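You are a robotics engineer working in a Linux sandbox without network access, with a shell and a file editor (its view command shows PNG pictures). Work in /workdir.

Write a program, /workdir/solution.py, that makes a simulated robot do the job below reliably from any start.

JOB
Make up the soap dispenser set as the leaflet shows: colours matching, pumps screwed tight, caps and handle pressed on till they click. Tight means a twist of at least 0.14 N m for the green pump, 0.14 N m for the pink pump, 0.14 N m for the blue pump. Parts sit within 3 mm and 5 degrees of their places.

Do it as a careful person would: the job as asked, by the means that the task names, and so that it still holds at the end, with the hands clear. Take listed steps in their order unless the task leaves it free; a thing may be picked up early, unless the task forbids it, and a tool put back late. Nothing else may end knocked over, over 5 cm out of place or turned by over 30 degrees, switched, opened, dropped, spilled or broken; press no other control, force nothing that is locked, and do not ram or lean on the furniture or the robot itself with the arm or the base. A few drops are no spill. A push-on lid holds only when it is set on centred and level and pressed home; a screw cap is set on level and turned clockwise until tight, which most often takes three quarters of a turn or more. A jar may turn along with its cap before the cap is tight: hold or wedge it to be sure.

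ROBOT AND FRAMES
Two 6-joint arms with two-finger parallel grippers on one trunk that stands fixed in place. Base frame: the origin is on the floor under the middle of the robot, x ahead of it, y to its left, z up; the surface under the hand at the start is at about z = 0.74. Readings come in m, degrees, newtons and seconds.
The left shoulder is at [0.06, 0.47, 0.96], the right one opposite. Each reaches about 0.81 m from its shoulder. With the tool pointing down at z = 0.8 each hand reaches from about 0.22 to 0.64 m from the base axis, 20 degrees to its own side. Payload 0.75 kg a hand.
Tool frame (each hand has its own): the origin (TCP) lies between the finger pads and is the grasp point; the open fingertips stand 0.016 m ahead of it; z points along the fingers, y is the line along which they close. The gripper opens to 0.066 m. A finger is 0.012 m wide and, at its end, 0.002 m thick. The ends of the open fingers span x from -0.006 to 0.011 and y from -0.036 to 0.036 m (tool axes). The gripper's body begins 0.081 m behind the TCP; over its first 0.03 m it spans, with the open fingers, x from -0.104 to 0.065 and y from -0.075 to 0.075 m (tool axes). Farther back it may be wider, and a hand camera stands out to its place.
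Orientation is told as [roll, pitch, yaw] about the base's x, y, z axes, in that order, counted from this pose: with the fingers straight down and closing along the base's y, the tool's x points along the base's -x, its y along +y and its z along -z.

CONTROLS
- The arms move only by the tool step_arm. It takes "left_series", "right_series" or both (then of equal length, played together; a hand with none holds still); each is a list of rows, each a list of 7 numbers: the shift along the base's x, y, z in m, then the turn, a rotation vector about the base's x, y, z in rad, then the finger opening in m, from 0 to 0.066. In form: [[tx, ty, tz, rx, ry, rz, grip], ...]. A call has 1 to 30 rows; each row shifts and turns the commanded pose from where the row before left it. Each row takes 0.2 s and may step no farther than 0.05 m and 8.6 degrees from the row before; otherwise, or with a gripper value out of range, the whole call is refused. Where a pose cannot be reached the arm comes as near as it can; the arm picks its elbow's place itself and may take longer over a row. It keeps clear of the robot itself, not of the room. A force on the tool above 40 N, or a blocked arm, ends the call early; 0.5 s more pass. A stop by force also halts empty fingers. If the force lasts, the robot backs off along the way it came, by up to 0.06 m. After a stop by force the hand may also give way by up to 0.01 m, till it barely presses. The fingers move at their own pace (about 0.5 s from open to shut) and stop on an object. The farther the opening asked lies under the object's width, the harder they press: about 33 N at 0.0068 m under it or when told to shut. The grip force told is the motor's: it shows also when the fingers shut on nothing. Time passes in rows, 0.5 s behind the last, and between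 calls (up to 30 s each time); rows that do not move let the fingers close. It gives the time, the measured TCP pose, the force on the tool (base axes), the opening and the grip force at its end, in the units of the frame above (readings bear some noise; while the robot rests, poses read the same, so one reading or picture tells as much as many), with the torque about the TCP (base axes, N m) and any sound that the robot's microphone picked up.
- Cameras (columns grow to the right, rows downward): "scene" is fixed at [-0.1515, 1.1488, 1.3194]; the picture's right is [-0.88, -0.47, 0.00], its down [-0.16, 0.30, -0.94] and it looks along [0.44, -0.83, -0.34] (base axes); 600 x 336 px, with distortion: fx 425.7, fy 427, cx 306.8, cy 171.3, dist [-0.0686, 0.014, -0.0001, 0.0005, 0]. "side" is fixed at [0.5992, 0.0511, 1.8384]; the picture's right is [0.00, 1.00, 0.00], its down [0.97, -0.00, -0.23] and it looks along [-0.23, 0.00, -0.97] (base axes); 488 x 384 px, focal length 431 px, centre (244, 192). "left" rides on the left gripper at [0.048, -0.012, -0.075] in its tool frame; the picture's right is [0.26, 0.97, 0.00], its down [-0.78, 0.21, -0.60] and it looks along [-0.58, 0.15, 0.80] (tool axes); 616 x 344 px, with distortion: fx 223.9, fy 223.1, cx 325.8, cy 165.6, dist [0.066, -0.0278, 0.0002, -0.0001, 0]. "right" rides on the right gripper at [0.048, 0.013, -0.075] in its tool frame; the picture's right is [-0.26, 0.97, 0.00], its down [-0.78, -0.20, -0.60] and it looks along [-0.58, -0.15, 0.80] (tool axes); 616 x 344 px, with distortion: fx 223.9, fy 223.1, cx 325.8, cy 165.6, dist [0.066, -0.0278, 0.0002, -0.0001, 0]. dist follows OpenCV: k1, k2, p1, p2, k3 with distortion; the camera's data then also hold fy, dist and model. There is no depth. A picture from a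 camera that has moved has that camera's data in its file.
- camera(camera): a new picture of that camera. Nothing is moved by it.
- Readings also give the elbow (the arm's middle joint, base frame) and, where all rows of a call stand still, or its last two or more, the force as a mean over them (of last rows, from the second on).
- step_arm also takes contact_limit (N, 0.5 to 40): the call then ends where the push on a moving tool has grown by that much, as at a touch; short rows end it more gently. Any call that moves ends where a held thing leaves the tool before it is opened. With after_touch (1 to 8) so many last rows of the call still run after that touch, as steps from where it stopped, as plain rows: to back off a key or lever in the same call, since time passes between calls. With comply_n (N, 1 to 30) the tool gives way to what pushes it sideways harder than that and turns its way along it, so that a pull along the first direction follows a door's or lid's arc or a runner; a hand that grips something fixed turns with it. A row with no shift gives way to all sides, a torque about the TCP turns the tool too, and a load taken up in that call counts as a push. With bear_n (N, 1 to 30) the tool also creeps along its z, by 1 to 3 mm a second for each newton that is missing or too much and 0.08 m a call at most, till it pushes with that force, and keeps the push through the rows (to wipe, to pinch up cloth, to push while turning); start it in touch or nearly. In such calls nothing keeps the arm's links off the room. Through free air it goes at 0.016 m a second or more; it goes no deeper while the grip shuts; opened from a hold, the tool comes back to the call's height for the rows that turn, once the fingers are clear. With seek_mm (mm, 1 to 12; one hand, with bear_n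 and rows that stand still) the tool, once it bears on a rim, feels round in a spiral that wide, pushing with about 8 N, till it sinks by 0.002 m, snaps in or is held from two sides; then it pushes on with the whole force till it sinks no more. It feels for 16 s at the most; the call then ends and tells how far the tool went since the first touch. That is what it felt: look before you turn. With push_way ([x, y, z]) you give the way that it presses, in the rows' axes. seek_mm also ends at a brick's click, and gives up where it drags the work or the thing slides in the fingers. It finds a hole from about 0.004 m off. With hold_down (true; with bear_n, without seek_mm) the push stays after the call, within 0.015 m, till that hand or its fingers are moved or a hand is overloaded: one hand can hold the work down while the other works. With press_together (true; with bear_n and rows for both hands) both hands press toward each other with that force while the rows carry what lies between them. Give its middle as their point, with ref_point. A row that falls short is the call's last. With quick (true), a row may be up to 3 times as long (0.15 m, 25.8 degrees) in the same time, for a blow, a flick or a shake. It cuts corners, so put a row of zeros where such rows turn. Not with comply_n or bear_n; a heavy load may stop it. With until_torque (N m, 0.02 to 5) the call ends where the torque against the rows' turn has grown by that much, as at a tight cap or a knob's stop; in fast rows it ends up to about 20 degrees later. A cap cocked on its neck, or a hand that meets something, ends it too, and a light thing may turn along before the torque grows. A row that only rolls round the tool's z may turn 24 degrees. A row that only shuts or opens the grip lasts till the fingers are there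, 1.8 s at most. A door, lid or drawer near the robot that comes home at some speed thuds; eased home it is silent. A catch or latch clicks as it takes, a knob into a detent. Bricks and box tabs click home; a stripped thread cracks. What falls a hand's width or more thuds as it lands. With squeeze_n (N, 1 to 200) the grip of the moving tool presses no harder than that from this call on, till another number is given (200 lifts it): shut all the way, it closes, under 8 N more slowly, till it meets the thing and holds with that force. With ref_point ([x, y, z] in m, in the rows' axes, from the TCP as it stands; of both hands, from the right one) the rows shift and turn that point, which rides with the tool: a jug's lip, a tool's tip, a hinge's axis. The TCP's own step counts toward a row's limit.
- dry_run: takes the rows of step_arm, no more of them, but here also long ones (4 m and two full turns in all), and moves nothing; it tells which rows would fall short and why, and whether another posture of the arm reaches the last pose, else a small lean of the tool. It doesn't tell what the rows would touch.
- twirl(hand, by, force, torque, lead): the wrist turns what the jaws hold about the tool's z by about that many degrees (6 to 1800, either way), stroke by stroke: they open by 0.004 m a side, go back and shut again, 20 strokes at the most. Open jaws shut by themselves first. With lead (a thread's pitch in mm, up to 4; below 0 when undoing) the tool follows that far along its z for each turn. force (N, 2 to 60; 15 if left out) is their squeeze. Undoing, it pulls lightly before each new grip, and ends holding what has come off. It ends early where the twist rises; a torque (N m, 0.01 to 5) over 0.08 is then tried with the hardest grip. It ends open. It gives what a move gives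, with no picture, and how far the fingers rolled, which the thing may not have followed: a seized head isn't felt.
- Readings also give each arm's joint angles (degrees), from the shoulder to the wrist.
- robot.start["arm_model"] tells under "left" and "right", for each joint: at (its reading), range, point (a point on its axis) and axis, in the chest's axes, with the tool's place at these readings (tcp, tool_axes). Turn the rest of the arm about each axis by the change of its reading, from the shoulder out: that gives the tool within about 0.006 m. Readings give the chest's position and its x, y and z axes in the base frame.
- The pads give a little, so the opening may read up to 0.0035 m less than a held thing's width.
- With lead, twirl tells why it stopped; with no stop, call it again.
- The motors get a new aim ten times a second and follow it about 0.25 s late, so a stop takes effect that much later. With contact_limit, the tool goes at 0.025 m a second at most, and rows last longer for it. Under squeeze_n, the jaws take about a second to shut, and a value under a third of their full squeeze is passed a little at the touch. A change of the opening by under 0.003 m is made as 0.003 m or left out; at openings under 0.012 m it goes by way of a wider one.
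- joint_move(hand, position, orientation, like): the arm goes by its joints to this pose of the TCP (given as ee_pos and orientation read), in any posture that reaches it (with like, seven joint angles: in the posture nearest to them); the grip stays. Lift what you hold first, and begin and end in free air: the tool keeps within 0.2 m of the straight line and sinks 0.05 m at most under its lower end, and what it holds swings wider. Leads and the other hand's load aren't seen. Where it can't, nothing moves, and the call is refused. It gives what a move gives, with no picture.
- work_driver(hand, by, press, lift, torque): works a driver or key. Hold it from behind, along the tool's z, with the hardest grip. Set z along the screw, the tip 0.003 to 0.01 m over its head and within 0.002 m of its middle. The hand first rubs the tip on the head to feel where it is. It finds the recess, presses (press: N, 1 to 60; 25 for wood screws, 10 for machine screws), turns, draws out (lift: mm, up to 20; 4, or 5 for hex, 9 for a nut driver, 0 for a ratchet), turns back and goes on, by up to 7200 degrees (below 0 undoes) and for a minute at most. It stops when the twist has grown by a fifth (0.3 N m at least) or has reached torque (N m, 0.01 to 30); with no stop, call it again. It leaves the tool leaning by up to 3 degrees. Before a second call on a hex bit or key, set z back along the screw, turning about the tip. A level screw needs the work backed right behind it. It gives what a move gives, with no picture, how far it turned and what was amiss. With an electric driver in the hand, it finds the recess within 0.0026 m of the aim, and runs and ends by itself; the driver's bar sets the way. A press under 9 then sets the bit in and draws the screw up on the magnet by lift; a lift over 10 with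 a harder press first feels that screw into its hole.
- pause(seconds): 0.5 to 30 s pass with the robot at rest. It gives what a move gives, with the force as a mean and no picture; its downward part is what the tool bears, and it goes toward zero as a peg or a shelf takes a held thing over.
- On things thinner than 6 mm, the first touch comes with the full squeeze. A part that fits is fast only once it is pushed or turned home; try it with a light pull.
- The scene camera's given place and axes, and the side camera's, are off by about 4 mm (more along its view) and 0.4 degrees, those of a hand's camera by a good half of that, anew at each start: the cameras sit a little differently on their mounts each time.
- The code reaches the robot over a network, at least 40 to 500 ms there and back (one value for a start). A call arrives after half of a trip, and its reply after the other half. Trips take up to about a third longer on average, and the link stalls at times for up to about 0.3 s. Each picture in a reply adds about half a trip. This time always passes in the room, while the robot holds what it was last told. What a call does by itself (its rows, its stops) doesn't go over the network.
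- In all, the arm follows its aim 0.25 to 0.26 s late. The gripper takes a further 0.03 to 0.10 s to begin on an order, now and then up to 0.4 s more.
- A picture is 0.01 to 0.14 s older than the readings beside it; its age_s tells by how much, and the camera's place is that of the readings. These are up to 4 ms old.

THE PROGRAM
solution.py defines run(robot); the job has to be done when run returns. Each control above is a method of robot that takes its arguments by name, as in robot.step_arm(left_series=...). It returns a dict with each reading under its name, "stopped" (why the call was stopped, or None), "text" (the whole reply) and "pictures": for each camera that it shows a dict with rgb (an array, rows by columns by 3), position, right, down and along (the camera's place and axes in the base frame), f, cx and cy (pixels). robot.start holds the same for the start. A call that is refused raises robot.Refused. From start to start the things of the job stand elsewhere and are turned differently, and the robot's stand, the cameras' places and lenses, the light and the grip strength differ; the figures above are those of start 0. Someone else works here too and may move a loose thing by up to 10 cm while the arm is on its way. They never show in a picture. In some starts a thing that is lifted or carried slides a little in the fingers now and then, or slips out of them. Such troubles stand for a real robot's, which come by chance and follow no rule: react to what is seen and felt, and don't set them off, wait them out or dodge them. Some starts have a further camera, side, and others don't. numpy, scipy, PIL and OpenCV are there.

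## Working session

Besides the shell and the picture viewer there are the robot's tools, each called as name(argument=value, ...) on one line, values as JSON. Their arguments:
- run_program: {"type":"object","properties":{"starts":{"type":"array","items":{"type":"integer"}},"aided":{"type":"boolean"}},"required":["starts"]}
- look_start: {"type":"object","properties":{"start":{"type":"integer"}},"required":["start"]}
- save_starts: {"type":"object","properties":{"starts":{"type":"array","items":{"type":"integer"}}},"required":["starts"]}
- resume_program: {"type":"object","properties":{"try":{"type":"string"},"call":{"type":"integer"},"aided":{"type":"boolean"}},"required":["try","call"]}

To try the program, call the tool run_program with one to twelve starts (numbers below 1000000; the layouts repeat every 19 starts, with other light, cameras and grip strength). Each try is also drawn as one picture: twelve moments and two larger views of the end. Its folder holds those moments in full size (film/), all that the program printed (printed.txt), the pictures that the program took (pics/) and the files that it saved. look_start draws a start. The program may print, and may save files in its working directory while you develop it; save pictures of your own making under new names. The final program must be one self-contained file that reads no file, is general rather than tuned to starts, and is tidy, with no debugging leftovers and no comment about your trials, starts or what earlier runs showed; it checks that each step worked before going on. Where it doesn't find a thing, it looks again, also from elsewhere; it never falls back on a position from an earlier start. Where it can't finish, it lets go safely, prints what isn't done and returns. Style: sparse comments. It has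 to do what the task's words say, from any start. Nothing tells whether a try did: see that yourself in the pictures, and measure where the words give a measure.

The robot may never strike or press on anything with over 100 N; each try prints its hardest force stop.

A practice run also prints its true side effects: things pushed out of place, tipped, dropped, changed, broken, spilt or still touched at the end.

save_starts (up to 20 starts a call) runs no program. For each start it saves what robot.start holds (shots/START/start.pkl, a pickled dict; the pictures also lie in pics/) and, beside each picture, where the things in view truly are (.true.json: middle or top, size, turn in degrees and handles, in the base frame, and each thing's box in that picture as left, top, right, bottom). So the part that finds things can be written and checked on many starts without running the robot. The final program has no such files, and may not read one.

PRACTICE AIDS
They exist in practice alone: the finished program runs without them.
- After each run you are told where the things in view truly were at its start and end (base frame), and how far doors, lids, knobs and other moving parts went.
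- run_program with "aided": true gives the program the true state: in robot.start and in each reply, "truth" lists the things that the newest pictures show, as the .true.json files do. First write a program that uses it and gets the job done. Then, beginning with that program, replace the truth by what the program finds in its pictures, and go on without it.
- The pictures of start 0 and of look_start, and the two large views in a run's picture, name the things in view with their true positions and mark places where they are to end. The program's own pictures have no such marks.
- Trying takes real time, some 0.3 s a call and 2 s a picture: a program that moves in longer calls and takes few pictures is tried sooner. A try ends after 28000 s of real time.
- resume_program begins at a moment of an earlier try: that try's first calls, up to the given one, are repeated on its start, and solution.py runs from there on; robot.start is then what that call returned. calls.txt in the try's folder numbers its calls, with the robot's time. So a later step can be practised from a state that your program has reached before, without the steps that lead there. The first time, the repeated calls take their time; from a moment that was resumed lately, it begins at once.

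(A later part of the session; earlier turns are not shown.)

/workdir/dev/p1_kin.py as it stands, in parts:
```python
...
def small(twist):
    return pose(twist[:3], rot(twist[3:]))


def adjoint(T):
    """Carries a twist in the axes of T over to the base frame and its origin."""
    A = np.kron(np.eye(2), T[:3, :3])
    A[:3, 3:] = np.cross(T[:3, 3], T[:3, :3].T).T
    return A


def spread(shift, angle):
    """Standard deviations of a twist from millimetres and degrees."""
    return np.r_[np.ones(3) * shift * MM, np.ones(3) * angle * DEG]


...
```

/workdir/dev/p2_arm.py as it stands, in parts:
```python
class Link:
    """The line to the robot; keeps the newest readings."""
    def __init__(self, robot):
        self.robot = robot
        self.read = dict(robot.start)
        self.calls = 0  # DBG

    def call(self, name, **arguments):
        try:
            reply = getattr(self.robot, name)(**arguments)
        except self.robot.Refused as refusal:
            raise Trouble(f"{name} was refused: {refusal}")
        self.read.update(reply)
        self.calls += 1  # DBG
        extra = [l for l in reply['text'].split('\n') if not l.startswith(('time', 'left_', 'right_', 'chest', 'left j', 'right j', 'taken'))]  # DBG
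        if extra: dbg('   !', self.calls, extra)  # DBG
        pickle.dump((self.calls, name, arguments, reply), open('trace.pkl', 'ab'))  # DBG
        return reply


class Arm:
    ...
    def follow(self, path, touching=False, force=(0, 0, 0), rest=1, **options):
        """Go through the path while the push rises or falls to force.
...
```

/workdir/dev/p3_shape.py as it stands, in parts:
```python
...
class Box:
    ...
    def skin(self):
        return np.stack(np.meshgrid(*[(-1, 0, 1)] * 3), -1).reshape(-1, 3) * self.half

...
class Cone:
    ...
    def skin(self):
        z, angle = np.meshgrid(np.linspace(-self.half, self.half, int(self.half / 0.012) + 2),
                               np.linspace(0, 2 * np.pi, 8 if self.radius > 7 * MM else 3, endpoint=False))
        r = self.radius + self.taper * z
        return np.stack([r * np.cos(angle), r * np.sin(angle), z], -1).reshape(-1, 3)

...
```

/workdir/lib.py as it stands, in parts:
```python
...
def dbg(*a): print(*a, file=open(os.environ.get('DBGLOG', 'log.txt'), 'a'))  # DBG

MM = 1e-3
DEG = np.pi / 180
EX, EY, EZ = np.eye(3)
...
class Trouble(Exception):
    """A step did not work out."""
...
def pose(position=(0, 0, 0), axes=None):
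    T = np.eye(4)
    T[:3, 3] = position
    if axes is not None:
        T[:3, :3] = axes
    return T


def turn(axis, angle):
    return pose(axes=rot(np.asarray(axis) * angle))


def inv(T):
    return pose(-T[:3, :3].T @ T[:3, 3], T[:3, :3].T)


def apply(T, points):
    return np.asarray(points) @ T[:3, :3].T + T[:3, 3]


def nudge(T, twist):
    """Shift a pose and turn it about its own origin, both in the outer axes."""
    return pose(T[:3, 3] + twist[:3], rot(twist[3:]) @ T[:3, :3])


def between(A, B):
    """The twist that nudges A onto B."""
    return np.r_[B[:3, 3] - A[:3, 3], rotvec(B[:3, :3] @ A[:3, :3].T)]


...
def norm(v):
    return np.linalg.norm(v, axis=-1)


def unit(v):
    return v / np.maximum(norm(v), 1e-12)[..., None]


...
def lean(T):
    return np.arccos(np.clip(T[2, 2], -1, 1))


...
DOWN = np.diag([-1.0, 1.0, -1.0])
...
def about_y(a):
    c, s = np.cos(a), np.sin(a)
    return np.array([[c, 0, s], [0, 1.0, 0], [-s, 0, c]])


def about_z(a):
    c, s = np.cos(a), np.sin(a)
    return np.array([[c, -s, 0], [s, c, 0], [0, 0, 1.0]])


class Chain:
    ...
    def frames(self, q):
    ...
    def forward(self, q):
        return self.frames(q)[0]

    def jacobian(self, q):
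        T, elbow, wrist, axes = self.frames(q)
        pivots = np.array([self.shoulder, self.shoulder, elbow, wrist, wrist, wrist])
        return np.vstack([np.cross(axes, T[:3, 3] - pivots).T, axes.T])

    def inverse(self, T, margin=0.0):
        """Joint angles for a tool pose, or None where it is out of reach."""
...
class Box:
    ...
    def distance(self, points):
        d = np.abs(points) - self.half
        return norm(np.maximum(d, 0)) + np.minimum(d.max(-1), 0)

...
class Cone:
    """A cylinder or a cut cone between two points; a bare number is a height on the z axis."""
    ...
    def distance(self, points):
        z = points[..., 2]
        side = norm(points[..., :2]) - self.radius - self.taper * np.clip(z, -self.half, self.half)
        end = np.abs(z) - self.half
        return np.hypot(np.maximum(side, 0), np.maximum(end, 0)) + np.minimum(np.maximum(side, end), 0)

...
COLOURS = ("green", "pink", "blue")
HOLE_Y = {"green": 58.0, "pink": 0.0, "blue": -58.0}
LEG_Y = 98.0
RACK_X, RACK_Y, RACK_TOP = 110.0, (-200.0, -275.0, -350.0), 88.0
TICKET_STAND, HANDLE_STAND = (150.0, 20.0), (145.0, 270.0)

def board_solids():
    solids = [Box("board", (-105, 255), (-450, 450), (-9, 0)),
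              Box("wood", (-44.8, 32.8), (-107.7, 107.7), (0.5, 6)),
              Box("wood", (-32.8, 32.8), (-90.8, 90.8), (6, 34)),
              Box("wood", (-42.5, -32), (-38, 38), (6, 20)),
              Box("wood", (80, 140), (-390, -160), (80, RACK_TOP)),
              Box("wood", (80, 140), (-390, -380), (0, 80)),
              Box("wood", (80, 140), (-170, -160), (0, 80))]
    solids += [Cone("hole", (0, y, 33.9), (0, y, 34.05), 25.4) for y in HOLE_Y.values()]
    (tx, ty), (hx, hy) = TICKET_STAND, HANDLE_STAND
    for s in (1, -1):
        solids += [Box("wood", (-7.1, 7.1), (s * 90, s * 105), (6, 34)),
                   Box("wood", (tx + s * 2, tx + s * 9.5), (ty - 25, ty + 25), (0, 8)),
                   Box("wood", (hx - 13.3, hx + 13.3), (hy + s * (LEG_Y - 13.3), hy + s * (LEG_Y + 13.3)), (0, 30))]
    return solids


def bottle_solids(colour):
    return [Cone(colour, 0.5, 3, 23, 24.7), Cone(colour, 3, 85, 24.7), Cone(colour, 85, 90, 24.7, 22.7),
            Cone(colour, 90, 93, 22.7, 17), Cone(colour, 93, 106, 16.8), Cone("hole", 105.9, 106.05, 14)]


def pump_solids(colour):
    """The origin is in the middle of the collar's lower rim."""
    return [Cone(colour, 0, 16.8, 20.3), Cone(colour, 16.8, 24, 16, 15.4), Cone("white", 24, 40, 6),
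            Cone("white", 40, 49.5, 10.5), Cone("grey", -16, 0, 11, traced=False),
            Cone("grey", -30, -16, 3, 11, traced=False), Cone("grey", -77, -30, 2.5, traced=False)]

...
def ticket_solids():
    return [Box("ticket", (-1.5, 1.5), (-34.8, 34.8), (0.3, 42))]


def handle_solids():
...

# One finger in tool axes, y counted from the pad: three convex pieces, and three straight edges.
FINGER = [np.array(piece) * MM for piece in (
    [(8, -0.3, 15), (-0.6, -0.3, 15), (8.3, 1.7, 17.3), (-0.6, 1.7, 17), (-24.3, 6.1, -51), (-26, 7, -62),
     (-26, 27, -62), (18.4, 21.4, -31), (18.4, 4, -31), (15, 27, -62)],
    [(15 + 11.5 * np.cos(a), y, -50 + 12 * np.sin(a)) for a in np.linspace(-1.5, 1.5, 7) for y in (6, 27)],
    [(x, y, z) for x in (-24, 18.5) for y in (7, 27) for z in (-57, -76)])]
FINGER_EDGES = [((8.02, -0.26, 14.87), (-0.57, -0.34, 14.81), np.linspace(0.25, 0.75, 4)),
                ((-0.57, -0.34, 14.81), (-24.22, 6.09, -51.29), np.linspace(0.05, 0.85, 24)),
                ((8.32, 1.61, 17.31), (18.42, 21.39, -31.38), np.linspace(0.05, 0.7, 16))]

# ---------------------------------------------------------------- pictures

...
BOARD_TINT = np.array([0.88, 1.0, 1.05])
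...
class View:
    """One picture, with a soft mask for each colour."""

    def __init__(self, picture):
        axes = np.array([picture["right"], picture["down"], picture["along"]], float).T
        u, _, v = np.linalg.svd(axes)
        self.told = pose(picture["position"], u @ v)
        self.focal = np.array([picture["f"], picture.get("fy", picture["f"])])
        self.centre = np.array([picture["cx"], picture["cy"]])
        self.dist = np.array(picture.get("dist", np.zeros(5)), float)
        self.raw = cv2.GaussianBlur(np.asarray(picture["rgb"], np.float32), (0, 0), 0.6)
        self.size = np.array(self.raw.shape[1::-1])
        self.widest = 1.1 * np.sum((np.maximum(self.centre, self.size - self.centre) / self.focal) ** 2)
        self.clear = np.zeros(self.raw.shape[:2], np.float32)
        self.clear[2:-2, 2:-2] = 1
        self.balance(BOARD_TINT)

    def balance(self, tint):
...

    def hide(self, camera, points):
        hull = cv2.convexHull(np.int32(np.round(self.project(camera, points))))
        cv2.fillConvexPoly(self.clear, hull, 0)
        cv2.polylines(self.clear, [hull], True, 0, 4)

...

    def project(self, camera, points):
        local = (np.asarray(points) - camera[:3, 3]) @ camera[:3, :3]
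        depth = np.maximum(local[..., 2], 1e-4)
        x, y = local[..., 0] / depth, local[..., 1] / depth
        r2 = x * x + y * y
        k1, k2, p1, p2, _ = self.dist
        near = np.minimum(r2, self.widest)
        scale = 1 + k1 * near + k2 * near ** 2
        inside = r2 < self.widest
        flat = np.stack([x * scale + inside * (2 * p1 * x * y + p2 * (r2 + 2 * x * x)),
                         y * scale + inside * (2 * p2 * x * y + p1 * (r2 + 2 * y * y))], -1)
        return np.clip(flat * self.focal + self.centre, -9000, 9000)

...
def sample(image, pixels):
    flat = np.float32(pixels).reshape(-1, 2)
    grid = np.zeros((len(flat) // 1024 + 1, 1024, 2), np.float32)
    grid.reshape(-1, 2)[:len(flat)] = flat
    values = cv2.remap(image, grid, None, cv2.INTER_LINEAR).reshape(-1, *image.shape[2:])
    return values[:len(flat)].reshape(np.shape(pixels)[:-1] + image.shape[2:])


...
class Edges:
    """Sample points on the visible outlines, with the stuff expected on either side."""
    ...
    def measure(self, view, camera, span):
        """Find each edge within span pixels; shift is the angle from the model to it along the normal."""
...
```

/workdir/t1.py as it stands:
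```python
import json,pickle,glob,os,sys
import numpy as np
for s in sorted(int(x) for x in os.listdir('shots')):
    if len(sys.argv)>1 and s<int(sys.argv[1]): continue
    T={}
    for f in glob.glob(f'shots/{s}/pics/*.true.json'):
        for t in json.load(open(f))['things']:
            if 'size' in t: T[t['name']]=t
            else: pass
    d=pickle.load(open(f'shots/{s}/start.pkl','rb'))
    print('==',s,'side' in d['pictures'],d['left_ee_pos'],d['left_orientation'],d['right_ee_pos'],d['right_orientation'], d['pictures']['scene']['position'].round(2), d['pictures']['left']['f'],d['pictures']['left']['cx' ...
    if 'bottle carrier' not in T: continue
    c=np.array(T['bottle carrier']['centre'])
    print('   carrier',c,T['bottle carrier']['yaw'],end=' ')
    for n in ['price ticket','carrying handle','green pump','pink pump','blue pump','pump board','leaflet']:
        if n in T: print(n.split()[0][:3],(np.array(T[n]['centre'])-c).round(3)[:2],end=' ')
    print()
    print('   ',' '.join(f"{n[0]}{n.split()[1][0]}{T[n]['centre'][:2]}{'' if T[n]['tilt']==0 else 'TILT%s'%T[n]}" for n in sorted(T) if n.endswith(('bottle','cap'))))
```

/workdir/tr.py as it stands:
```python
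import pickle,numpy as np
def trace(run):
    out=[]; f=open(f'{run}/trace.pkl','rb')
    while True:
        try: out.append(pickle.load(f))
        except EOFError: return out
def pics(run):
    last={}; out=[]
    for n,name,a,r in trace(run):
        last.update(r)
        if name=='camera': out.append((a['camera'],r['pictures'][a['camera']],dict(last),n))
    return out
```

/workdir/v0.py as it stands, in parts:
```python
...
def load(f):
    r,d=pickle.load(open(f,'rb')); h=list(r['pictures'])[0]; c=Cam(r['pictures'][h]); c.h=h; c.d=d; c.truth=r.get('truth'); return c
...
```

```bash
cd /workdir && python3 - <<'E'
s=open('dev/p4_parts.py').read()
a=s.index('def board_solids'); b=s.index('def bottle_solids')
s=s[:a]+'''def board_solids():
    solids = [Box("board", (-105, 255), (-450, 450), (-9, 0)),
              Box("wood", (80, 140), (-390, -160), (80, RACK_TOP)),
              Box("wood", (80, 140), (-390, -380), (0, 80)),
              Box("wood", (80, 140), (-170, -160), (0, 80))]
    (tx, ty), (hx, hy) = TICKET_STAND, HANDLE_STAND
    for s in (1, -1):
        solids += [Box("wood", (tx + s * 2, tx + s * 9.5), (ty - 25, ty + 25), (0, 8)),
                   Box("wood", (hx - 13.3, hx + 13.3), (hy + s * (LEG_Y - 13.3), hy + s * (LEG_Y + 13.3)), (0, 30))]
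    return solids


def surround_solids():
    """The table, and the room behind the board that the leaflet takes."""
    return [Box("none", (-300, 700), (-900, 900), (-60, -9))] + [
        Box("none", (x, 600), (-380, 380), (0, z)) for x, z in ((280, 50), (315, 110), (355, 180), (400, 280))]


def carrier_solids():
    solids = [Box("wood", (-44.8, 32.8), (-107.7, 107.7), (0.5, 6)),
              Box("wood", (-32.8, 32.8), (-90.8, 90.8), (6, 34)),
              Box("wood", (-42.5, -32), (-38, 38), (6, 20))]
    solids += [Cone("hole", (0, y, 33.9), (0, y, 34.05), 25.4) for y in HOLE_Y.values()]
    return solids + [Box("wood", (-7.1, 7.1), (s * 90, s * 105), (6, 34)) for s in (1, -1)]


'''+s[b:]
s+='''# The gripper's body, its cameras and the wrist as balls: x, y, z, radius.
PALM = np.array([(x, y, -99, 20) for x in (-22, 8) for y in range(-58, 59, 23)]
                + [(46, y, -92, 22) for y in (-16, 16)] + [(x, y, -116, 24) for x in (-84, -52) for y in (-10, 10)]
                + [(0, 0, z, 46) for z in (-135, -170, -205)]) * MM
PLINTH = Box("none", (-500, 150), (-700, 700), (0, 860))


def finger_points(width):
    """Points along the fingers' four long edges."""
    a = FINGER[0]
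    points = np.vstack([np.linspace(a[i], a[j], 7) for i, j in ((0, 8), (1, 4), (2, 7), (3, 6))] + [FINGER[1][::3]])
    return np.vstack([(points + EY * width / 2) * (1, side, 1) for side in (1, -1)])
'''
open('dev/p4_parts.py','w').write(s)
s=open('dev/p5_view.py').read()
a=s.index('    def hide(self'); b=s.index('    def project')
s=s[:a]+'''    def neutral_tint(self):
        grey = (self.saturation < 0.22) & (self.light > 0.6 * np.median(self.light[self.clear > 0])) & (self.clear > 0)
        return np.median(self.raw[grey] / self.raw[grey][:, 1:2], 0) if grey.sum() > 3000 else BOARD_TINT

    def blank(self, image, camera, points, rim=4):
        """Zero the image where the convex body with these corners appears."""
        if ((points - camera[:3, 3]) @ camera[:3, 2]).max() > 0.02:
            hull = cv2.convexHull(np.int32(np.round(self.project(camera, points))))
            cv2.fillConvexPoly(image, hull, 0)
            cv2.polylines(image, [hull], True, 0, rim)

'''+s[b:]
s+='''

def fit_mount(view, nominal, width):
    """The camera's true place on its gripper, from the fingers' edges in the picture."""
    points, tangents, middles = [], [], []
    for side in (1, -1):
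        for a, b, shares in FINGER_EDGES:
            a, b, middle = ((np.array(p) * MM + EY * width / 2) * (1, side, 1) for p in (a, b, (2, 6, -7)))
            points += [a + share * (b - a) for share in shares]
            tangents += [b - a] * len(shares)
            middles += [middle] * len(shares)
    points, offset, prior = np.array(points), np.zeros(6), np.diag(spread(2.3, 0.23) ** -2.0)
    rows = np.arange(len(points))
    for span in (25, 20, 12, 8, 5, 3, 3):
        camera = nudge(nominal, offset)
        pixel = view.project(camera, points)
        along = unit(view.project(camera, points + 1e-3 * np.array(tangents)) - pixel)
        across = along[:, ::-1] * (1, -1)
        across *= np.sign(((pixel - view.project(camera, middles)) * across).sum(1))[:, None]
        steps = np.arange(-2 * span - 3, 2 * span + 4) / 2
        line = pixel[:, None] + steps[:, None] * across[:, None]
        light = np.mean([sample(view.light, line + k * along[:, None]) for k in (-1.5, 0, 1.5)], 0)
        rise = light[:, 4:] - light[:, :-4]
        contrast = rise / (light[:, 4:] + light[:, :-4] + 10) * (light[:, :-4] > 1)
        best = np.clip(contrast.argmax(1), 1, rise.shape[1] - 2)
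        for _ in range(3):
            best = np.minimum(best + (rise[rows, best + 1] > rise[rows, best]), rise.shape[1] - 2)
        a, b, c = (rise[rows, best + k] for k in (-1, 0, 1))
        miss = steps[best + 2] + np.clip(0.25 * (a - c) / np.minimum(a - 2 * b + c, -1e-6), -0.5, 0.5)
        weight = (contrast[rows, best] > 0.15) / (1 + (4 * miss / span) ** 2) ** 2
        J = np.array([((view.project(nudge(nominal, offset + e * 1e-5), points) - pixel) * across).sum(1) * 1e5
                      for e in np.eye(6)])
        offset += np.linalg.solve(J * weight @ J.T + prior, J @ (weight * miss) - prior @ offset)
    return nudge(nominal, offset)
'''
open('dev/p5_view.py','w').write(s)
E
cat > dev/p6_world.py <<'E'


# ---------------------------------------------------------------- what is where

class Belief:
    """One Gaussian over the arms' errors and the poses of all things."""

    def __init__(self):
        self.x, self.P = np.zeros(0), np.zeros((0, 0))

    def reserve(self, deviations):
        slots = slice(len(self.x), len(self.x) + 6)
        self.x, self.P = np.pad(self.x, (0, 6)), np.pad(self.P, (0, 6))
        self.P[slots, slots] = np.diag(np.square(deviations))
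        return slots


class Thing:
    """A rigid body that rides on a parent: the board, another part or a hand."""

    def __init__(self, belief, kind, solids, colour=None):
        self.belief, self.kind, self.solids, self.colour = belief, kind, solids, colour
        self.name = f"{colour} {kind}" if colour in COLOURS else kind
        self.slots = belief.reserve(np.zeros(6))
        self.parent = self.local = None
        self.skin = np.vstack([apply(solid.place, solid.skin()) for solid in solids])

    @property
    def known(self):
        return self.local is not None

    def place(self, postures=None):
        T = self.local @ small(self.belief.x[self.slots])
        return self.parent.place(postures) @ T if self.parent else T

    def motion(self, postures=None):
        """How the body moves, as a twist in the base frame, with each number of the belief."""
        S = self.parent.motion(postures) if self.parent else np.zeros((6, len(self.belief.x)))
        S[:, self.slots] = adjoint(self.place(postures))
        return S

    def put(self, parent, local, deviations):
        self.parent, self.local = parent, local
        self.belief.x[self.slots] = self.belief.P[self.slots] = self.belief.P[:, self.slots] = 0
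        self.loosen(deviations)

    def loosen(self, deviations, about=None):
        A = np.eye(6) if about is None else adjoint(inv(self.place()) @ about)
        self.belief.P[self.slots, self.slots] += A * np.square(deviations) @ A.T

    def attach(self, parent):
        """Ride on another parent from now on, without moving."""
        T, F = self.place(), np.eye(len(self.belief.x))
        F[self.slots] = adjoint(inv(T)) @ (self.motion() - parent.motion())
        self.belief.P = F @ self.belief.P @ F.T
        self.belief.x[self.slots] = 0
        self.parent, self.local = parent, inv(parent.place()) @ T


class Hand(Arm):
    """An arm whose true pose differs from its readings by joint, base and tool errors."""

    def __init__(self, link, side, belief):
        super().__init__(link, side)
        self.belief, self.sign = belief, 1 if side == "left" else -1
        self.joint_slots = belief.reserve(np.array([0.8, 0.6, 0.6, 2.0, 2.0, 2.2]) * DEG)
        self.base_slots = belief.reserve(spread((3, 3, 1.5), (0.3, 0.4, 0)))
        self.tool_slots = belief.reserve(spread((0.5, 0.5, 0.7), (0.12, 0.12, 0)))
        view = View(link.read["pictures"][side])
        self.nominal = inv(self.chain.forward(self.q)) @ view.told
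        self.mount = fit_mount(view, self.nominal, self.width)
        self.tint = None

    def base(self):
        return pose(self.chain.shoulder) @ small(self.belief.x[self.base_slots]) @ pose(-self.chain.shoulder)

    def place_at(self, q):
        x = self.belief.x
        return self.base() @ self.chain.forward(q + x[self.joint_slots]) @ small(x[self.tool_slots])

    def place(self, postures=None):
        return self.place_at(postures[self.side] if postures else self.q)

    def motion(self, postures=None):
        q = postures[self.side] if postures else self.q
        T, S = self.place_at(q), np.zeros((6, len(self.belief.x)))
        S[:, self.joint_slots] = adjoint(pose(T[:3, 3])) @ self.chain.jacobian(q + self.belief.x[self.joint_slots])
        S[:, self.base_slots] = adjoint(pose(self.chain.shoulder))
        S[:, self.tool_slots] = adjoint(T)
        return S

    def solve(self, T, spare=0.0):
        """The joint readings at which the tool truly is at T, with spare room to the limits; or None."""
        x = self.belief.x
        q = self.chain.inverse(inv(self.base()) @ T @ inv(small(x[self.tool_slots])), -5 * DEG)
        if q is None:
            return None
        q = q - x[self.joint_slots]
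        room = min((q - self.chain.low).min(), (self.chain.high - q).min(), q[4] - 8 * DEG, q[2] - self.chain.crook - 6 * DEG)
        return q if room > spare + 0.5 * DEG else None

    def balls(self, q):
        """Palm and forearm as x, y, z, radius."""
        _, elbow, wrist, _ = self.chain.frames(q)
        return np.vstack([np.c_[apply(self.place_at(q), PALM[:, :3]), PALM[:, 3]],
                          np.c_[np.linspace(wrist, elbow, 7), np.full(7, 0.045)]])


class Shot:
    """A picture from a hand's camera and both arms' postures at that time."""

    def __init__(self, hand, picture, hands):
        self.hand, self.view = hand, View(picture, BOARD_TINT if hand.tint is None else hand.tint)
        self.postures = {other.side: other.q for other in hands}
        q = hand.q
        J = hand.chain.jacobian(q) * spread(1, 0.2)[:, None] ** -1
        miss = between(hand.chain.forward(q), self.view.told @ inv(hand.nominal)) / spread(1, 0.2)
        self.postures[hand.side] = q + np.linalg.solve(J.T @ J + np.eye(6) / DEG ** 2, J.T @ miss)
        camera = self.camera
        for other in hands:
            T = other.place(self.postures)
            pieces = [(piece + EY * other.width / 2) * (1, side, 1) for piece in FINGER for side in (1, -1)]
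            for piece in pieces:
                points = apply(T, piece)
                if other is hand or ((points - camera[:3, 3]) @ camera[:3, 2]).min() > 0.02:
                    self.view.blank(self.view.clear, camera, points)

    @property
    def camera(self):
        return self.hand.place(self.postures) @ self.hand.mount


class World:
    """Keeps the belief in step with the pictures by fitting the things' outlines."""

    def __init__(self, link):
        self.link, self.belief = link, Belief()
        self.hands = [Hand(link, side, self.belief) for side in ("left", "right")]
        self.board = Thing(self.belief, "board", board_solids())
        self.carrier = Thing(self.belief, "carrier", carrier_solids(), "wood")
        self.ticket = Thing(self.belief, "ticket", ticket_solids(), "ticket")
        self.handle = Thing(self.belief, "handle", handle_solids(), "wood")
        self.bottles, self.pumps, self.caps = (
            {colour: Thing(self.belief, kind, solids(colour), colour) for colour in COLOURS}
            for kind, solids in (("bottle", bottle_solids), ("pump", pump_solids), ("cap", cap_solids)))
        self.things = [self.board, self.carrier, self.ticket, self.handle,
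                       *self.bottles.values(), *self.pumps.values(), *self.caps.values()]

    def placed(self, postures=None):
        places = [(thing, thing.place(postures)) for thing in self.things if thing.known]
        return [(thing, solid, T @ solid.place) for thing, T in places for solid in thing.solids]

    def shoot(self, hand):
        return Shot(hand, self.link.call("camera", camera=hand.side)["pictures"][hand.side], self.hands)

    def match(self, shot, trust):
        """Outline misses in pixels, their slopes over the belief, search spans, weights and owners."""
        camera, placed = shot.camera, self.placed(shot.postures)
        edges = Edges(shot.view, camera, placed)
        owners = np.array([self.things.index(thing) for thing, _, _ in placed])[edges.solid]
        pull = np.c_[edges.normal, np.cross(edges.point, edges.normal)] / norm(edges.point - camera[:3, 3])[:, None]
        eye_motion = shot.hand.motion(shot.postures)
        J = -pull @ eye_motion
        for index in np.unique(owners):
            J[owners == index] += pull[owners == index] @ self.things[index].motion(shot.postures)
        doubt = np.sqrt(np.abs((J @ self.belief.P * J).sum(1))) * shot.view.focal[0]
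        span = 2.5 + trust * np.minimum(3 * doubt + 1, 26)
        edges.measure(shot.view, camera, span)
        jitter = -pull @ np.c_[eye_motion[:, shot.hand.joint_slots] * 0.05 * DEG, np.eye(6, 3) * 0.2 * MM]
        weight = edges.found / (1 + np.bincount(edges.solid, minlength=1)[edges.solid] / 15)
        scale = 1 / edges.per_pixel
        return edges.shift * scale, np.c_[J, jitter] * scale[:, None], span, weight, owners

    def fit(self, shots, trusts=(1, 0.6, 0.3, 0.1, 0)):
        """Update the belief. Returns for each thing how many outline points were due and how many were met."""
        belief, prior = self.belief, self.belief.x.copy()
        n = len(prior)
        for trust in trusts:
            matches = [self.match(shot, trust) for shot in shots]
            left = [miss for miss, *_ in matches]
            for tight in (0.8, 0.5, 0.3, 0.3):
                H, b, jitters = np.zeros((n, n)), np.zeros(n), []
                for (miss, J, span, weight, _), rest in zip(matches, left):
                    weighted = J.T * (weight / (0.2 * span) ** 2 / (1 + (rest / (tight * span)) ** 2) ** 2)
                    A, g = weighted @ J, weighted @ miss
                    jitter = np.linalg.solve(A[n:, n:] + np.eye(9), np.c_[A[n:, :n], g[n:]])
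                    H += A[:n, :n] - A[:n, n:] @ jitter[:, :n]
                    b += g[:n] - A[:n, n:] @ jitter[:, n]
                    jitters.append(jitter)
                P = np.linalg.solve(np.eye(n) + belief.P @ H, belief.P)
                step = prior + P @ (b + H @ (belief.x - prior)) - belief.x
                left = [miss - J @ np.r_[step, jitter[:, n] - jitter[:, :n] @ step]
                        for (miss, J, *_), jitter in zip(matches, jitters)]
            belief.x = belief.x + step
        belief.P = (P + P.T) / 2
        owners = np.hstack([match[4] for match in matches])
        met = np.hstack([(match[3] > 0) & (np.abs(rest) < 1.2) for match, rest in zip(matches, left)])
        seen = {thing: (np.sum(owners == index), np.sum(met[owners == index])) for index, thing in enumerate(self.things)}
        dbg_fit(self, shots, seen)  # DBG
        return seen

    def look(self, *hands):
        return self.fit([self.shoot(hand) for hand in hands])

    def find_board(self, shots):
        """Slide a plan of the grey board with its wooden fittings over a plan made from the pictures."""
        cell = 0.006
        grid = np.mgrid[0:1:cell, -0.95:0.95:cell, 0.76:0.77:1][..., 0].transpose(1, 2, 0)
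        plan = np.zeros(grid.shape[:2], np.float32)
        for shot in shots:
            view = shot.view
            grey = (view.saturation < 0.2) & (view.light > 0.45 * np.median(view.light[view.clear > 0]))
            plan += sample((view.masks["wood"] - grey) * view.clear, view.project(shot.camera, grid))
        plan = np.clip(plan, -2, 2)
        patch = np.mgrid[-0.18:0.33:cell, -0.53:0.53:cell, 0:1][..., 0].transpose(1, 2, 0)
        board, *fittings = [solid for solid in self.board.solids + self.carrier.solids if solid.stuff != "hole"]
        best = (-np.inf, None)
        for yaw in np.arange(-30, 31, 1.5) * DEG:
            local = (patch @ about_z(yaw))[..., :2]
            outside = [(np.abs(local - solid.place[:2, 3]) - solid.half[:2]).max(-1) for solid in [board] + fittings]
            nearest = np.min(outside[1:], 0)
            wood = np.minimum(-outside[0], nearest)
            template = np.where(wood < 0, outside[0] < 0.04, np.where(wood < 0.04, -1, -0.2))
            score = cv2.matchTemplate(plan, np.float32(template), cv2.TM_CCORR)
            i, j = np.unravel_index(score.argmax(), score.shape)
            if score[i, j] > best[0]:
                best = score[i, j], pose([*(grid[i, j] - patch[0, 0])[:2], 0.749], about_z(yaw))
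        return best[1]

    def search(self, thing, shots):
        """Resting poses on the board or the table, best first, that put the thing on its colour in the pictures."""
        board, maps = self.board.place(), []
        for shot in shots:
            view, camera = shot.view, shot.camera
            evidence = (view.masks[thing.colour] + np.max([view.masks[c] for c in COLOURS], 0) - 1) * view.clear
            for other, solid, T in self.placed(shot.postures):
                if other is not thing and solid.stuff == thing.colour:
                    view.blank(evidence, camera, apply(T, solid.skin()), 6)
                elif solid.stuff == "wood":
                    hidden = np.ones_like(evidence)
                    view.blank(hidden, camera, apply(T, solid.skin()))
                    evidence = np.maximum(evidence, evidence * hidden)
            maps.append((evidence, view, camera))

        def votes(points):
            return np.array([sample(evidence, view.project(camera, apply(board, points))) for evidence, view, camera in maps])

        inner = np.vstack([apply(solid.place, solid.skin() * 0.85) for solid in thing.solids if solid.stuff == thing.colour])
        inner = inner[::len(inner) // 40 * 2 + 1]
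        spots = np.mgrid[-0.16:0.34:0.005, -0.66:0.66:0.005, 0:1].reshape(3, -1).T
        spots[:, 2] = -9 * MM * (self.board.solids[0].distance(spots - self.board.solids[0].place[:3, 3]) > MM)
        found = []
        for rest, turns in RESTS[thing.kind]:
            middle = apply(rest, inner).mean(0)
            near = spots[(votes(spots + EZ * middle[2]) > 0.5).sum(0) >= min(2, len(shots))]
            for yaw in np.arange(turns if len(near) else 0) * 2 * np.pi / turns:
                T = turn(EZ, yaw) @ pose(-middle * (1, 1, 0)) @ rest
                score = votes(near[:, None] + apply(T, inner)).mean(2).sum(0) * (1 if turns == 1 else 0.85)
                found.append((score.max(), pose(near[score.argmax()]) @ T))
        found.sort(key=lambda entry: -entry[0])
        dbg('search', thing.name, [(round(float(s), 2), (T[:3, 3] / MM).round(), round(lean(T) / DEG)) for s, T in found[:3]])  # DBG
        return [T for score, T in found if score > max(0.5, 0.8 * found[0][0])]
E
python3 - <<'E'
s=open('/workdir/dev/p5_view.py').read()
s=s.replace("def __init__(self, picture):","def __init__(self, picture, tint=BOARD_TINT):").replace("self.balance(BOARD_TINT)","self.balance(tint)")
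open('/workdir/dev/p5_view.py','w').write(s)
s=open('/workdir/dev/p4_parts.py').read()
s=s.replace('''# One finger in''','''# The ways in which a part can rest on a flat surface, and at how many headings each is looked for.
RESTS = {"bottle": [(pose(), 1), (pose(EZ * 25 * MM, about_y(90 * DEG)), 24)],
         "cap": [(pose(), 1), (pose(EZ * 18 * MM, about_y(90 * DEG)), 12)]}

# One finger in''')
open('/workdir/dev/p4_parts.py','w').write(s)
E
cat > dev/p7_move.py <<'E'


# ---------------------------------------------------------------- moving

SURROUND = surround_solids()
SIGHT = unit(np.array([-0.4, 0.0, 1.0]))


def facing(yaw, tilt=0.0):
    """Tool axes with level jaws. A tilt above zero raises the fingers toward the heading yaw."""
    return about_z(yaw) @ about_y(-tilt) @ DOWN


def eased(count):
    return (1 - np.cos(np.pi * np.arange(1, count + 1) / count)) / 2


class Mover:
    """Collision-free travel and fine positioning."""

    def __init__(self, world):
        self.world, self.random = world, np.random.default_rng(0)

    def other(self, hand):
        return next(other for other in self.world.hands if other is not hand)

    def held(self, hand):
        return next((thing for thing in self.world.things if thing.parent is hand), None)

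    def obstacles(self, hand, ignore=()):
        board = self.world.board
        solids = [(solid, T) for thing, solid, T in self.world.placed() if thing.parent is not hand and thing not in ignore]
        solids += [(solid, board.place() @ solid.place) for solid in SURROUND if board.known]
        return solids + [(PLINTH, PLINTH.place)]

    def clearance(self, hand, postures, obstacles, width=None, cargo=None, alone=False):
        """Least distance to the obstacles for each posture; cargo lists points in tool axes."""
        points = finger_points(hand.width if width is None else width)
        points = points if cargo is None else np.vstack([points, cargo])
        balls = np.array([np.vstack([np.c_[apply(hand.place_at(q), points), np.zeros(len(points))], hand.balls(q)])
                          for q in postures])
        centres, radii = balls[..., :3], balls[..., 3]
        least = np.full(len(postures), 0.1)
        low, high = centres.min((0, 1)), centres.max((0, 1))
        for solid, T in obstacles:
            if norm(np.clip(T[:3, 3], low, high) - T[:3, 3]) < solid.reach + 0.09:
                least = np.minimum(least, (solid.distance((centres - T[:3, 3]) @ T[:3, :3]) - radii).min(1))
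        if not alone:
            other = self.other(hand)
            tips = np.c_[apply(other.place(), [(0, 0, -0.045), (0, 0, -0.01)]), (0.065, 0.045)]
            for *centre, radius in np.vstack([other.balls(other.q), tips]):
                least = np.minimum(least, (norm(centres - centre) - radii).min(1) - radius - 0.015)
        return least

    def route(self, hand, goal):
        """Postures to pass through on the way to the goal posture, or None."""
        start, obstacles, thing = hand.q, self.obstacles(hand), self.held(hand)
        cargo = apply(inv(hand.place()) @ thing.place(), thing.skin) if thing else None
        ends = [hand.place_at(q) for q in (start, goal)]
        at_ends = self.clearance(hand, [start, goal], obstacles, cargo=cargo)

        def free(a, b):
            path = np.linspace(a, b, int(self.length(a, b) / 0.02) + 2)
            need = np.min([room - 2 * MM + 0.1 * self.length(path, q) for room, q in zip(at_ends, (start, goal))], 0)
            return (self.clearance(hand, path, obstacles, cargo=cargo) > np.minimum(need, 0.022)).all()

        if free(start, goal):
            return [goal]
        reached = [[start], [goal]]
        for attempt in range(160):
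            end, size = attempt % 2, min(0.3 + attempt / 25, 1.5)
            inward = unit((hand.chain.shoulder - ends[end][:3, 3]) * (1, 1, 0))
            shift = size * (self.random.uniform(0.02, 0.16) * EZ + self.random.uniform(0, 0.08) * inward
                            + self.random.normal(0, 0.04 * size, 3) * (1, 1, 0))
            via = hand.solve(pose(shift) @ ends[end], 4 * DEG)
            if via is not None and free(reached[end][0], via):
                reached[end].append(via)
                for far in sorted(reached[1 - end], key=lambda q: self.length(q, via))[:3] + reached[1 - end][3:][-1:]:
                    if free(via, far):
                        return ([far, via] if end else [via, far]) + [goal]
        return None

    @staticmethod
    def length(a, b):
        return norm((a - b) * (0.5, 0.45, 0.35, 0.3, 0.3, 0.2))

    def travel(self, hand, T):
        goal = hand.solve(T)
        stations = None if goal is None else self.route(hand, goal)
        if stations is None:
            raise Trouble(f"the {hand.side} hand finds no free way")
        path = [hand.q]
        for q in stations:
            if self.length(path[-1], q) > MM:
                path += list(path[-1] + np.outer(eased(int(self.length(path[-1], q) / 0.025) + 2), q - path[-1]))
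        if path[1:] and not hand.follow(path[1:], rest=2):
            raise Trouble(f"the {hand.side} hand was stopped on its way")
        dbg('travel', hand.side, len(stations), len(path), T[:3, 3] / MM, between(T, hand.place()) / spread(1, 1))  # DBG

    def line(self, hand, T, step=0.008, touching=False, **options):
        """Straight to T; tells whether the move ran to its end."""
        start = hand.place_at(hand.goal if touching else hand.q)
        twist = between(start, T)
        count = int(max(norm(twist[:3]), norm(twist[3:]) * 0.1) / step) + 1
        path = [hand.solve(nudge(start, twist * share)) for share in np.arange(1, count + 1) / count]
        if any(q is None for q in path) or np.abs(np.diff([hand.q] + path, axis=0)).max() > 40 * DEG:
            raise Trouble(f"out of the {hand.side} hand's reach")
        return hand.follow(path, touching, **options)

    def correct(self, hand, T, point):
        """One step toward T, judged at a point in tool axes. The wrist does most, as it sticks least."""
        q, now = hand.q, hand.place()
        J = adjoint(pose(-now[:3, :3] @ point)) @ hand.chain.jacobian(q + hand.belief.x[hand.joint_slots])
        weighted = J.T * np.square([1, 1, 0.6, 0.09, 0.09, 0.09])
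        stick = np.diag(np.square([0.06, 0.06, 0.04, 0.015, 0.015, 0.01]))
        return hand.follow([q + np.linalg.solve(weighted @ J + stick, weighted @ between(now @ pose(point), T @ pose(point)))])

    def settle(self, hand, T, tolerance=0.7 * MM, point=np.zeros(3), tries=8):
        for _ in range(tries):
            miss = between(hand.place() @ pose(point), T @ pose(point))
            dbg('   settle', miss / spread(1, 1))  # DBG
            if norm(miss[:2]) < tolerance and abs(miss[2]) < max(1.5 * tolerance, MM) and norm(miss[3:]) < DEG:
                break
            if norm(miss[:3]) > 6 * MM or norm(miss[3:]) > 2 * DEG:
                self.line(hand, T)
            else:
                self.correct(hand, T, point)

    def gaze(self, hand, target, distance, yaw, tilt=0.0):
        """The tool pose from which the hand's camera sees the target just beyond the fingertips."""
        axes = facing(yaw, tilt)
        return pose(target - axes @ (hand.mount[:3, 3] + distance * SIGHT), axes)

    def park(self, hand):
        self.travel(hand, pose((0.3, hand.sign * 0.5, 1.1), facing(0)))
E
cat > dev/p8_dbg.py <<'E'
def dbg_fit(world, shots, seen):  # DBG
    n = world.link.calls  # DBG
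    dbg('fit', n, [s.hand.side[0] for s in shots], ' '.join(f"{''.join(w[:2] for w in t.name.split()) if t.colour in COLOURS else t.name[:4]}:{b}/{a}" for t, (a, b) in seen.items() if a > 4))  # DBG
    for i, s in enumerate(shots):  # DBG
        v, cam = s.view, s.camera  # DBG
        e = Edges(v, cam, world.placed(s.postures)); e.measure(v, cam, 3)  # DBG
        im = cv2.resize(np.clip(v.raw[:, :, ::-1] * 120 / np.percentile(v.raw, 80), 0, 255).astype(np.uint8), None, fx=2, fy=2, interpolation=cv2.INTER_CUBIC)  # DBG
        for u, f, d in zip(v.project(cam, e.point) * 2 + .5, e.found, e.shift / e.per_pixel):  # DBG
            cv2.circle(im, (int(round(u[0])), int(round(u[1]))), 1, (0, 0, 255) if not f else (0, 255, 255) if abs(d) < 1.2 else (255, 0, 255), -1)  # DBG
        os.makedirs('ov', exist_ok=True); cv2.imwrite(f'ov/{s.number:04d}{s.hand.side[0]}.jpg', im, [1, 88])  # DBG
def dbg_truth(world, *things):  # DBG
    tr = world.link.__dict__.setdefault('tr', {})  # DBG
    if 'bottle carrier' not in tr: return  # DBG
    o = world.link.__dict__.setdefault('origin', np.r_[tr['bottle carrier']['centre'][:2], .749] + [.006, 0, 0])  # DBG
    for t in things:  # DBG
        u = tr.get({'ticket': 'price ticket', 'handle': 'carrying handle', 'carrier': 'bottle carrier'}.get(t.name, t.name))  # DBG
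        if u and t.known:  # DBG
            T = inv(world.board.place()) @ t.place(); c = apply(T, np.array({'bottle': (0, 0, 53), 'cap': (0, 0, 18.5), 'pump': (0, 0, -14), 'ticket': (0, 0, 21), 'handle': (0, 0, 94.5), 'carrier': (-6, 0, 17)}[t.kind]) * MM)  # DBG
            dbg('  truth', t.name, 'true', (u['centre'] - o) / MM, 'tilt', u.get('tilt'), 'yaw', u.get('yaw'), 'est-true', ((c - u['centre'] + o) / MM).round(1), 'lean %.1f' % (lean(T) / DEG))  # DBG
E
python3 - <<'E'
s=open('/workdir/dev/p2_arm.py').read()
s=s.replace("        if extra: dbg(","        self.__dict__.setdefault('tr', {}).update({t['name']: t for t in reply.get('truth') or []} if name == 'camera' else {})  # DBG\n        if extra: dbg(")
s=s.replace("        self.calls = 0  # DBG\n","        self.calls = 0  # DBG\n        pickle.dump((0, 'start', {}, dict(robot.start)), open('trace.pkl', 'ab'))  # DBG\n")
open('/workdir/dev/p2_arm.py','w').write(s)
s=open('/workdir/dev/p6_world.py').read()
s=s.replace("        self.postures = {other.side: other.q for other in hands}\n","        self.postures = {other.side: other.q for other in hands}\n        self.number = hand.link.calls  # DBG\n")
open('/workdir/dev/p6_world.py','w').write(s)
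E
cat > dev/x1.py <<'E'

def run(robot):
    w=World(Link(robot)); m=Mover(w)
    for h in w.hands: m.park(h)
    for h in w.hands:
        for x,y,yaw,tilt in((.40,.05,-35,0),(.52,.22,-10,-14),(.40,.42,10,0)):
            m.travel(h,m.gaze(h,np.array([x,h.sign*y,.75]),.41,h.sign*yaw*DEG,tilt*DEG)); w.shoot(h)
E
cat > build.sh <<'E'
#!/bin/bash
# build.sh [extra file]: lib.py = dev/p*.py ; solution.py = lib.py + extra
cd /workdir; cat dev/p[0-9]*.py > lib.py; cat lib.py $1 > solution.py
E
./build.sh dev/x1.py; python3 - <<'E'
import sys; sys.path.insert(0,'/workdir')
from tr import *
for n,name,a,r in trace('/workdir/runs/007_start1'):
    if name=='camera': print(type(r['truth']),str(r['truth'])[:300]); break
from lib import *
st=pickle.load(open('/workdir/shots/1/start.pkl','rb'))
class R: start=st
os.chdir('/tmp'); w=World(Link(R)); m=Mover(w)
for h in w.hands:
    for x,y,yaw,tilt in((.40,.05,-35,0),(.52,.22,-10,-14),(.40,.42,10,0)):
        T=m.gaze(h,np.array([x,h.sign*y,.75]),.41,h.sign*yaw*DEG,tilt*DEG); print(T[:3,3],h.solve(T)/DEG)
print(h.chain.crook/DEG,h.chain.low/DEG,h.chain.high/DEG)
E
```

```text
<class 'list'> [{'name': 'green bottle', 'centre': [0.492, 0.031, 0.802], 'size': [0.05, 0.05, 0.106], 'yaw': 68.0, 'tilt': 0, 'foot_top_z': [0.749, 0.855]}, {'name': 'pink bottle', 'centre': [0.32, 0.145, 0.802], 'size': [0.05, 0.05, 0.106], 'yaw': 23.0, 'tilt': 0, 'foot_top_z': [0.749, 0.855]}, {'name': 'blue bo
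[0.32 0.12 1.05] [-53.13  15.61  71.03   0.    93.36 -18.13]Traceback (most recent call last):
  File "<stdin>", line 11, in <module>
TypeError: unsupported operand type(s) for /: 'NoneType' and 'float'
```

```bash
cd /workdir && cat > dev/x1.py <<'E'

def run(robot):
    w=World(Link(robot)); m=Mover(w)
    for h in w.hands: m.park(h)
    for h in w.hands:
        for x,y,yaw,tilt,d in((.40,.05,-35,0,.41),(.56,.22,-10,-5,.40),(.46,.36,70,0,.41),(.36,.42,0,0,.41)):
            m.travel(h,m.gaze(h,np.array([x,h.sign*y,.75]),d,h.sign*yaw*DEG,tilt*DEG)); w.shoot(h)
E
./build.sh dev/x1.py; python3 - <<'E'
import sys; sys.path.insert(0,'/workdir')
from lib import *
st=pickle.load(open('/workdir/shots/1/start.pkl','rb'))
class R: start=st
os.chdir('/tmp'); w=World(Link(R)); m=Mover(w)
for h in w.hands:
    for x,y,yaw,tilt,d in((.40,.05,-35,0,.41),(.56,.22,-10,-5,.40),(.46,.36,70,0,.41),(.36,.42,0,0,.41)):
        T=m.gaze(h,np.array([x,h.sign*y,.75]),d,h.sign*yaw*DEG,tilt*DEG); q=h.solve(T); print(T[:3,3],q if q is None else q/DEG)
print(h.chain.crook/DEG,h.chain.low/DEG,h.chain.high/DEG)
E
```

```text
[0.32 0.12 1.05] [-53.13  15.61  71.03   0.    93.36 -18.13]
[0.49 0.25 1.05] [-27.01  31.6   46.14  -1.53 107.03 -17.39]
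[0.41 0.27 1.05] [-29.91   9.24  80.01   0.    90.75 -99.91]
[0.26 0.43 1.05] [-10.72 -30.32 120.03   0.    90.28 -10.72]
[ 0.32 -0.12  1.05] [53.18 15.58 70.64  0.   93.77 18.18]
[ 0.49 -0.25  1.05] [ 27.03  31.69  45.55   1.53 107.54  17.43]
[ 0.41 -0.27  1.05] [29.99  9.18 79.65  0.   91.16 99.99]
[ 0.26 -0.43  1.05] [ 10.76 -30.42 119.68   0.    90.74  10.76]
11.226520336585486 [-175. -104.    2. -175. -105. -175.] [175.  70. 178. 175. 126. 175.]
```

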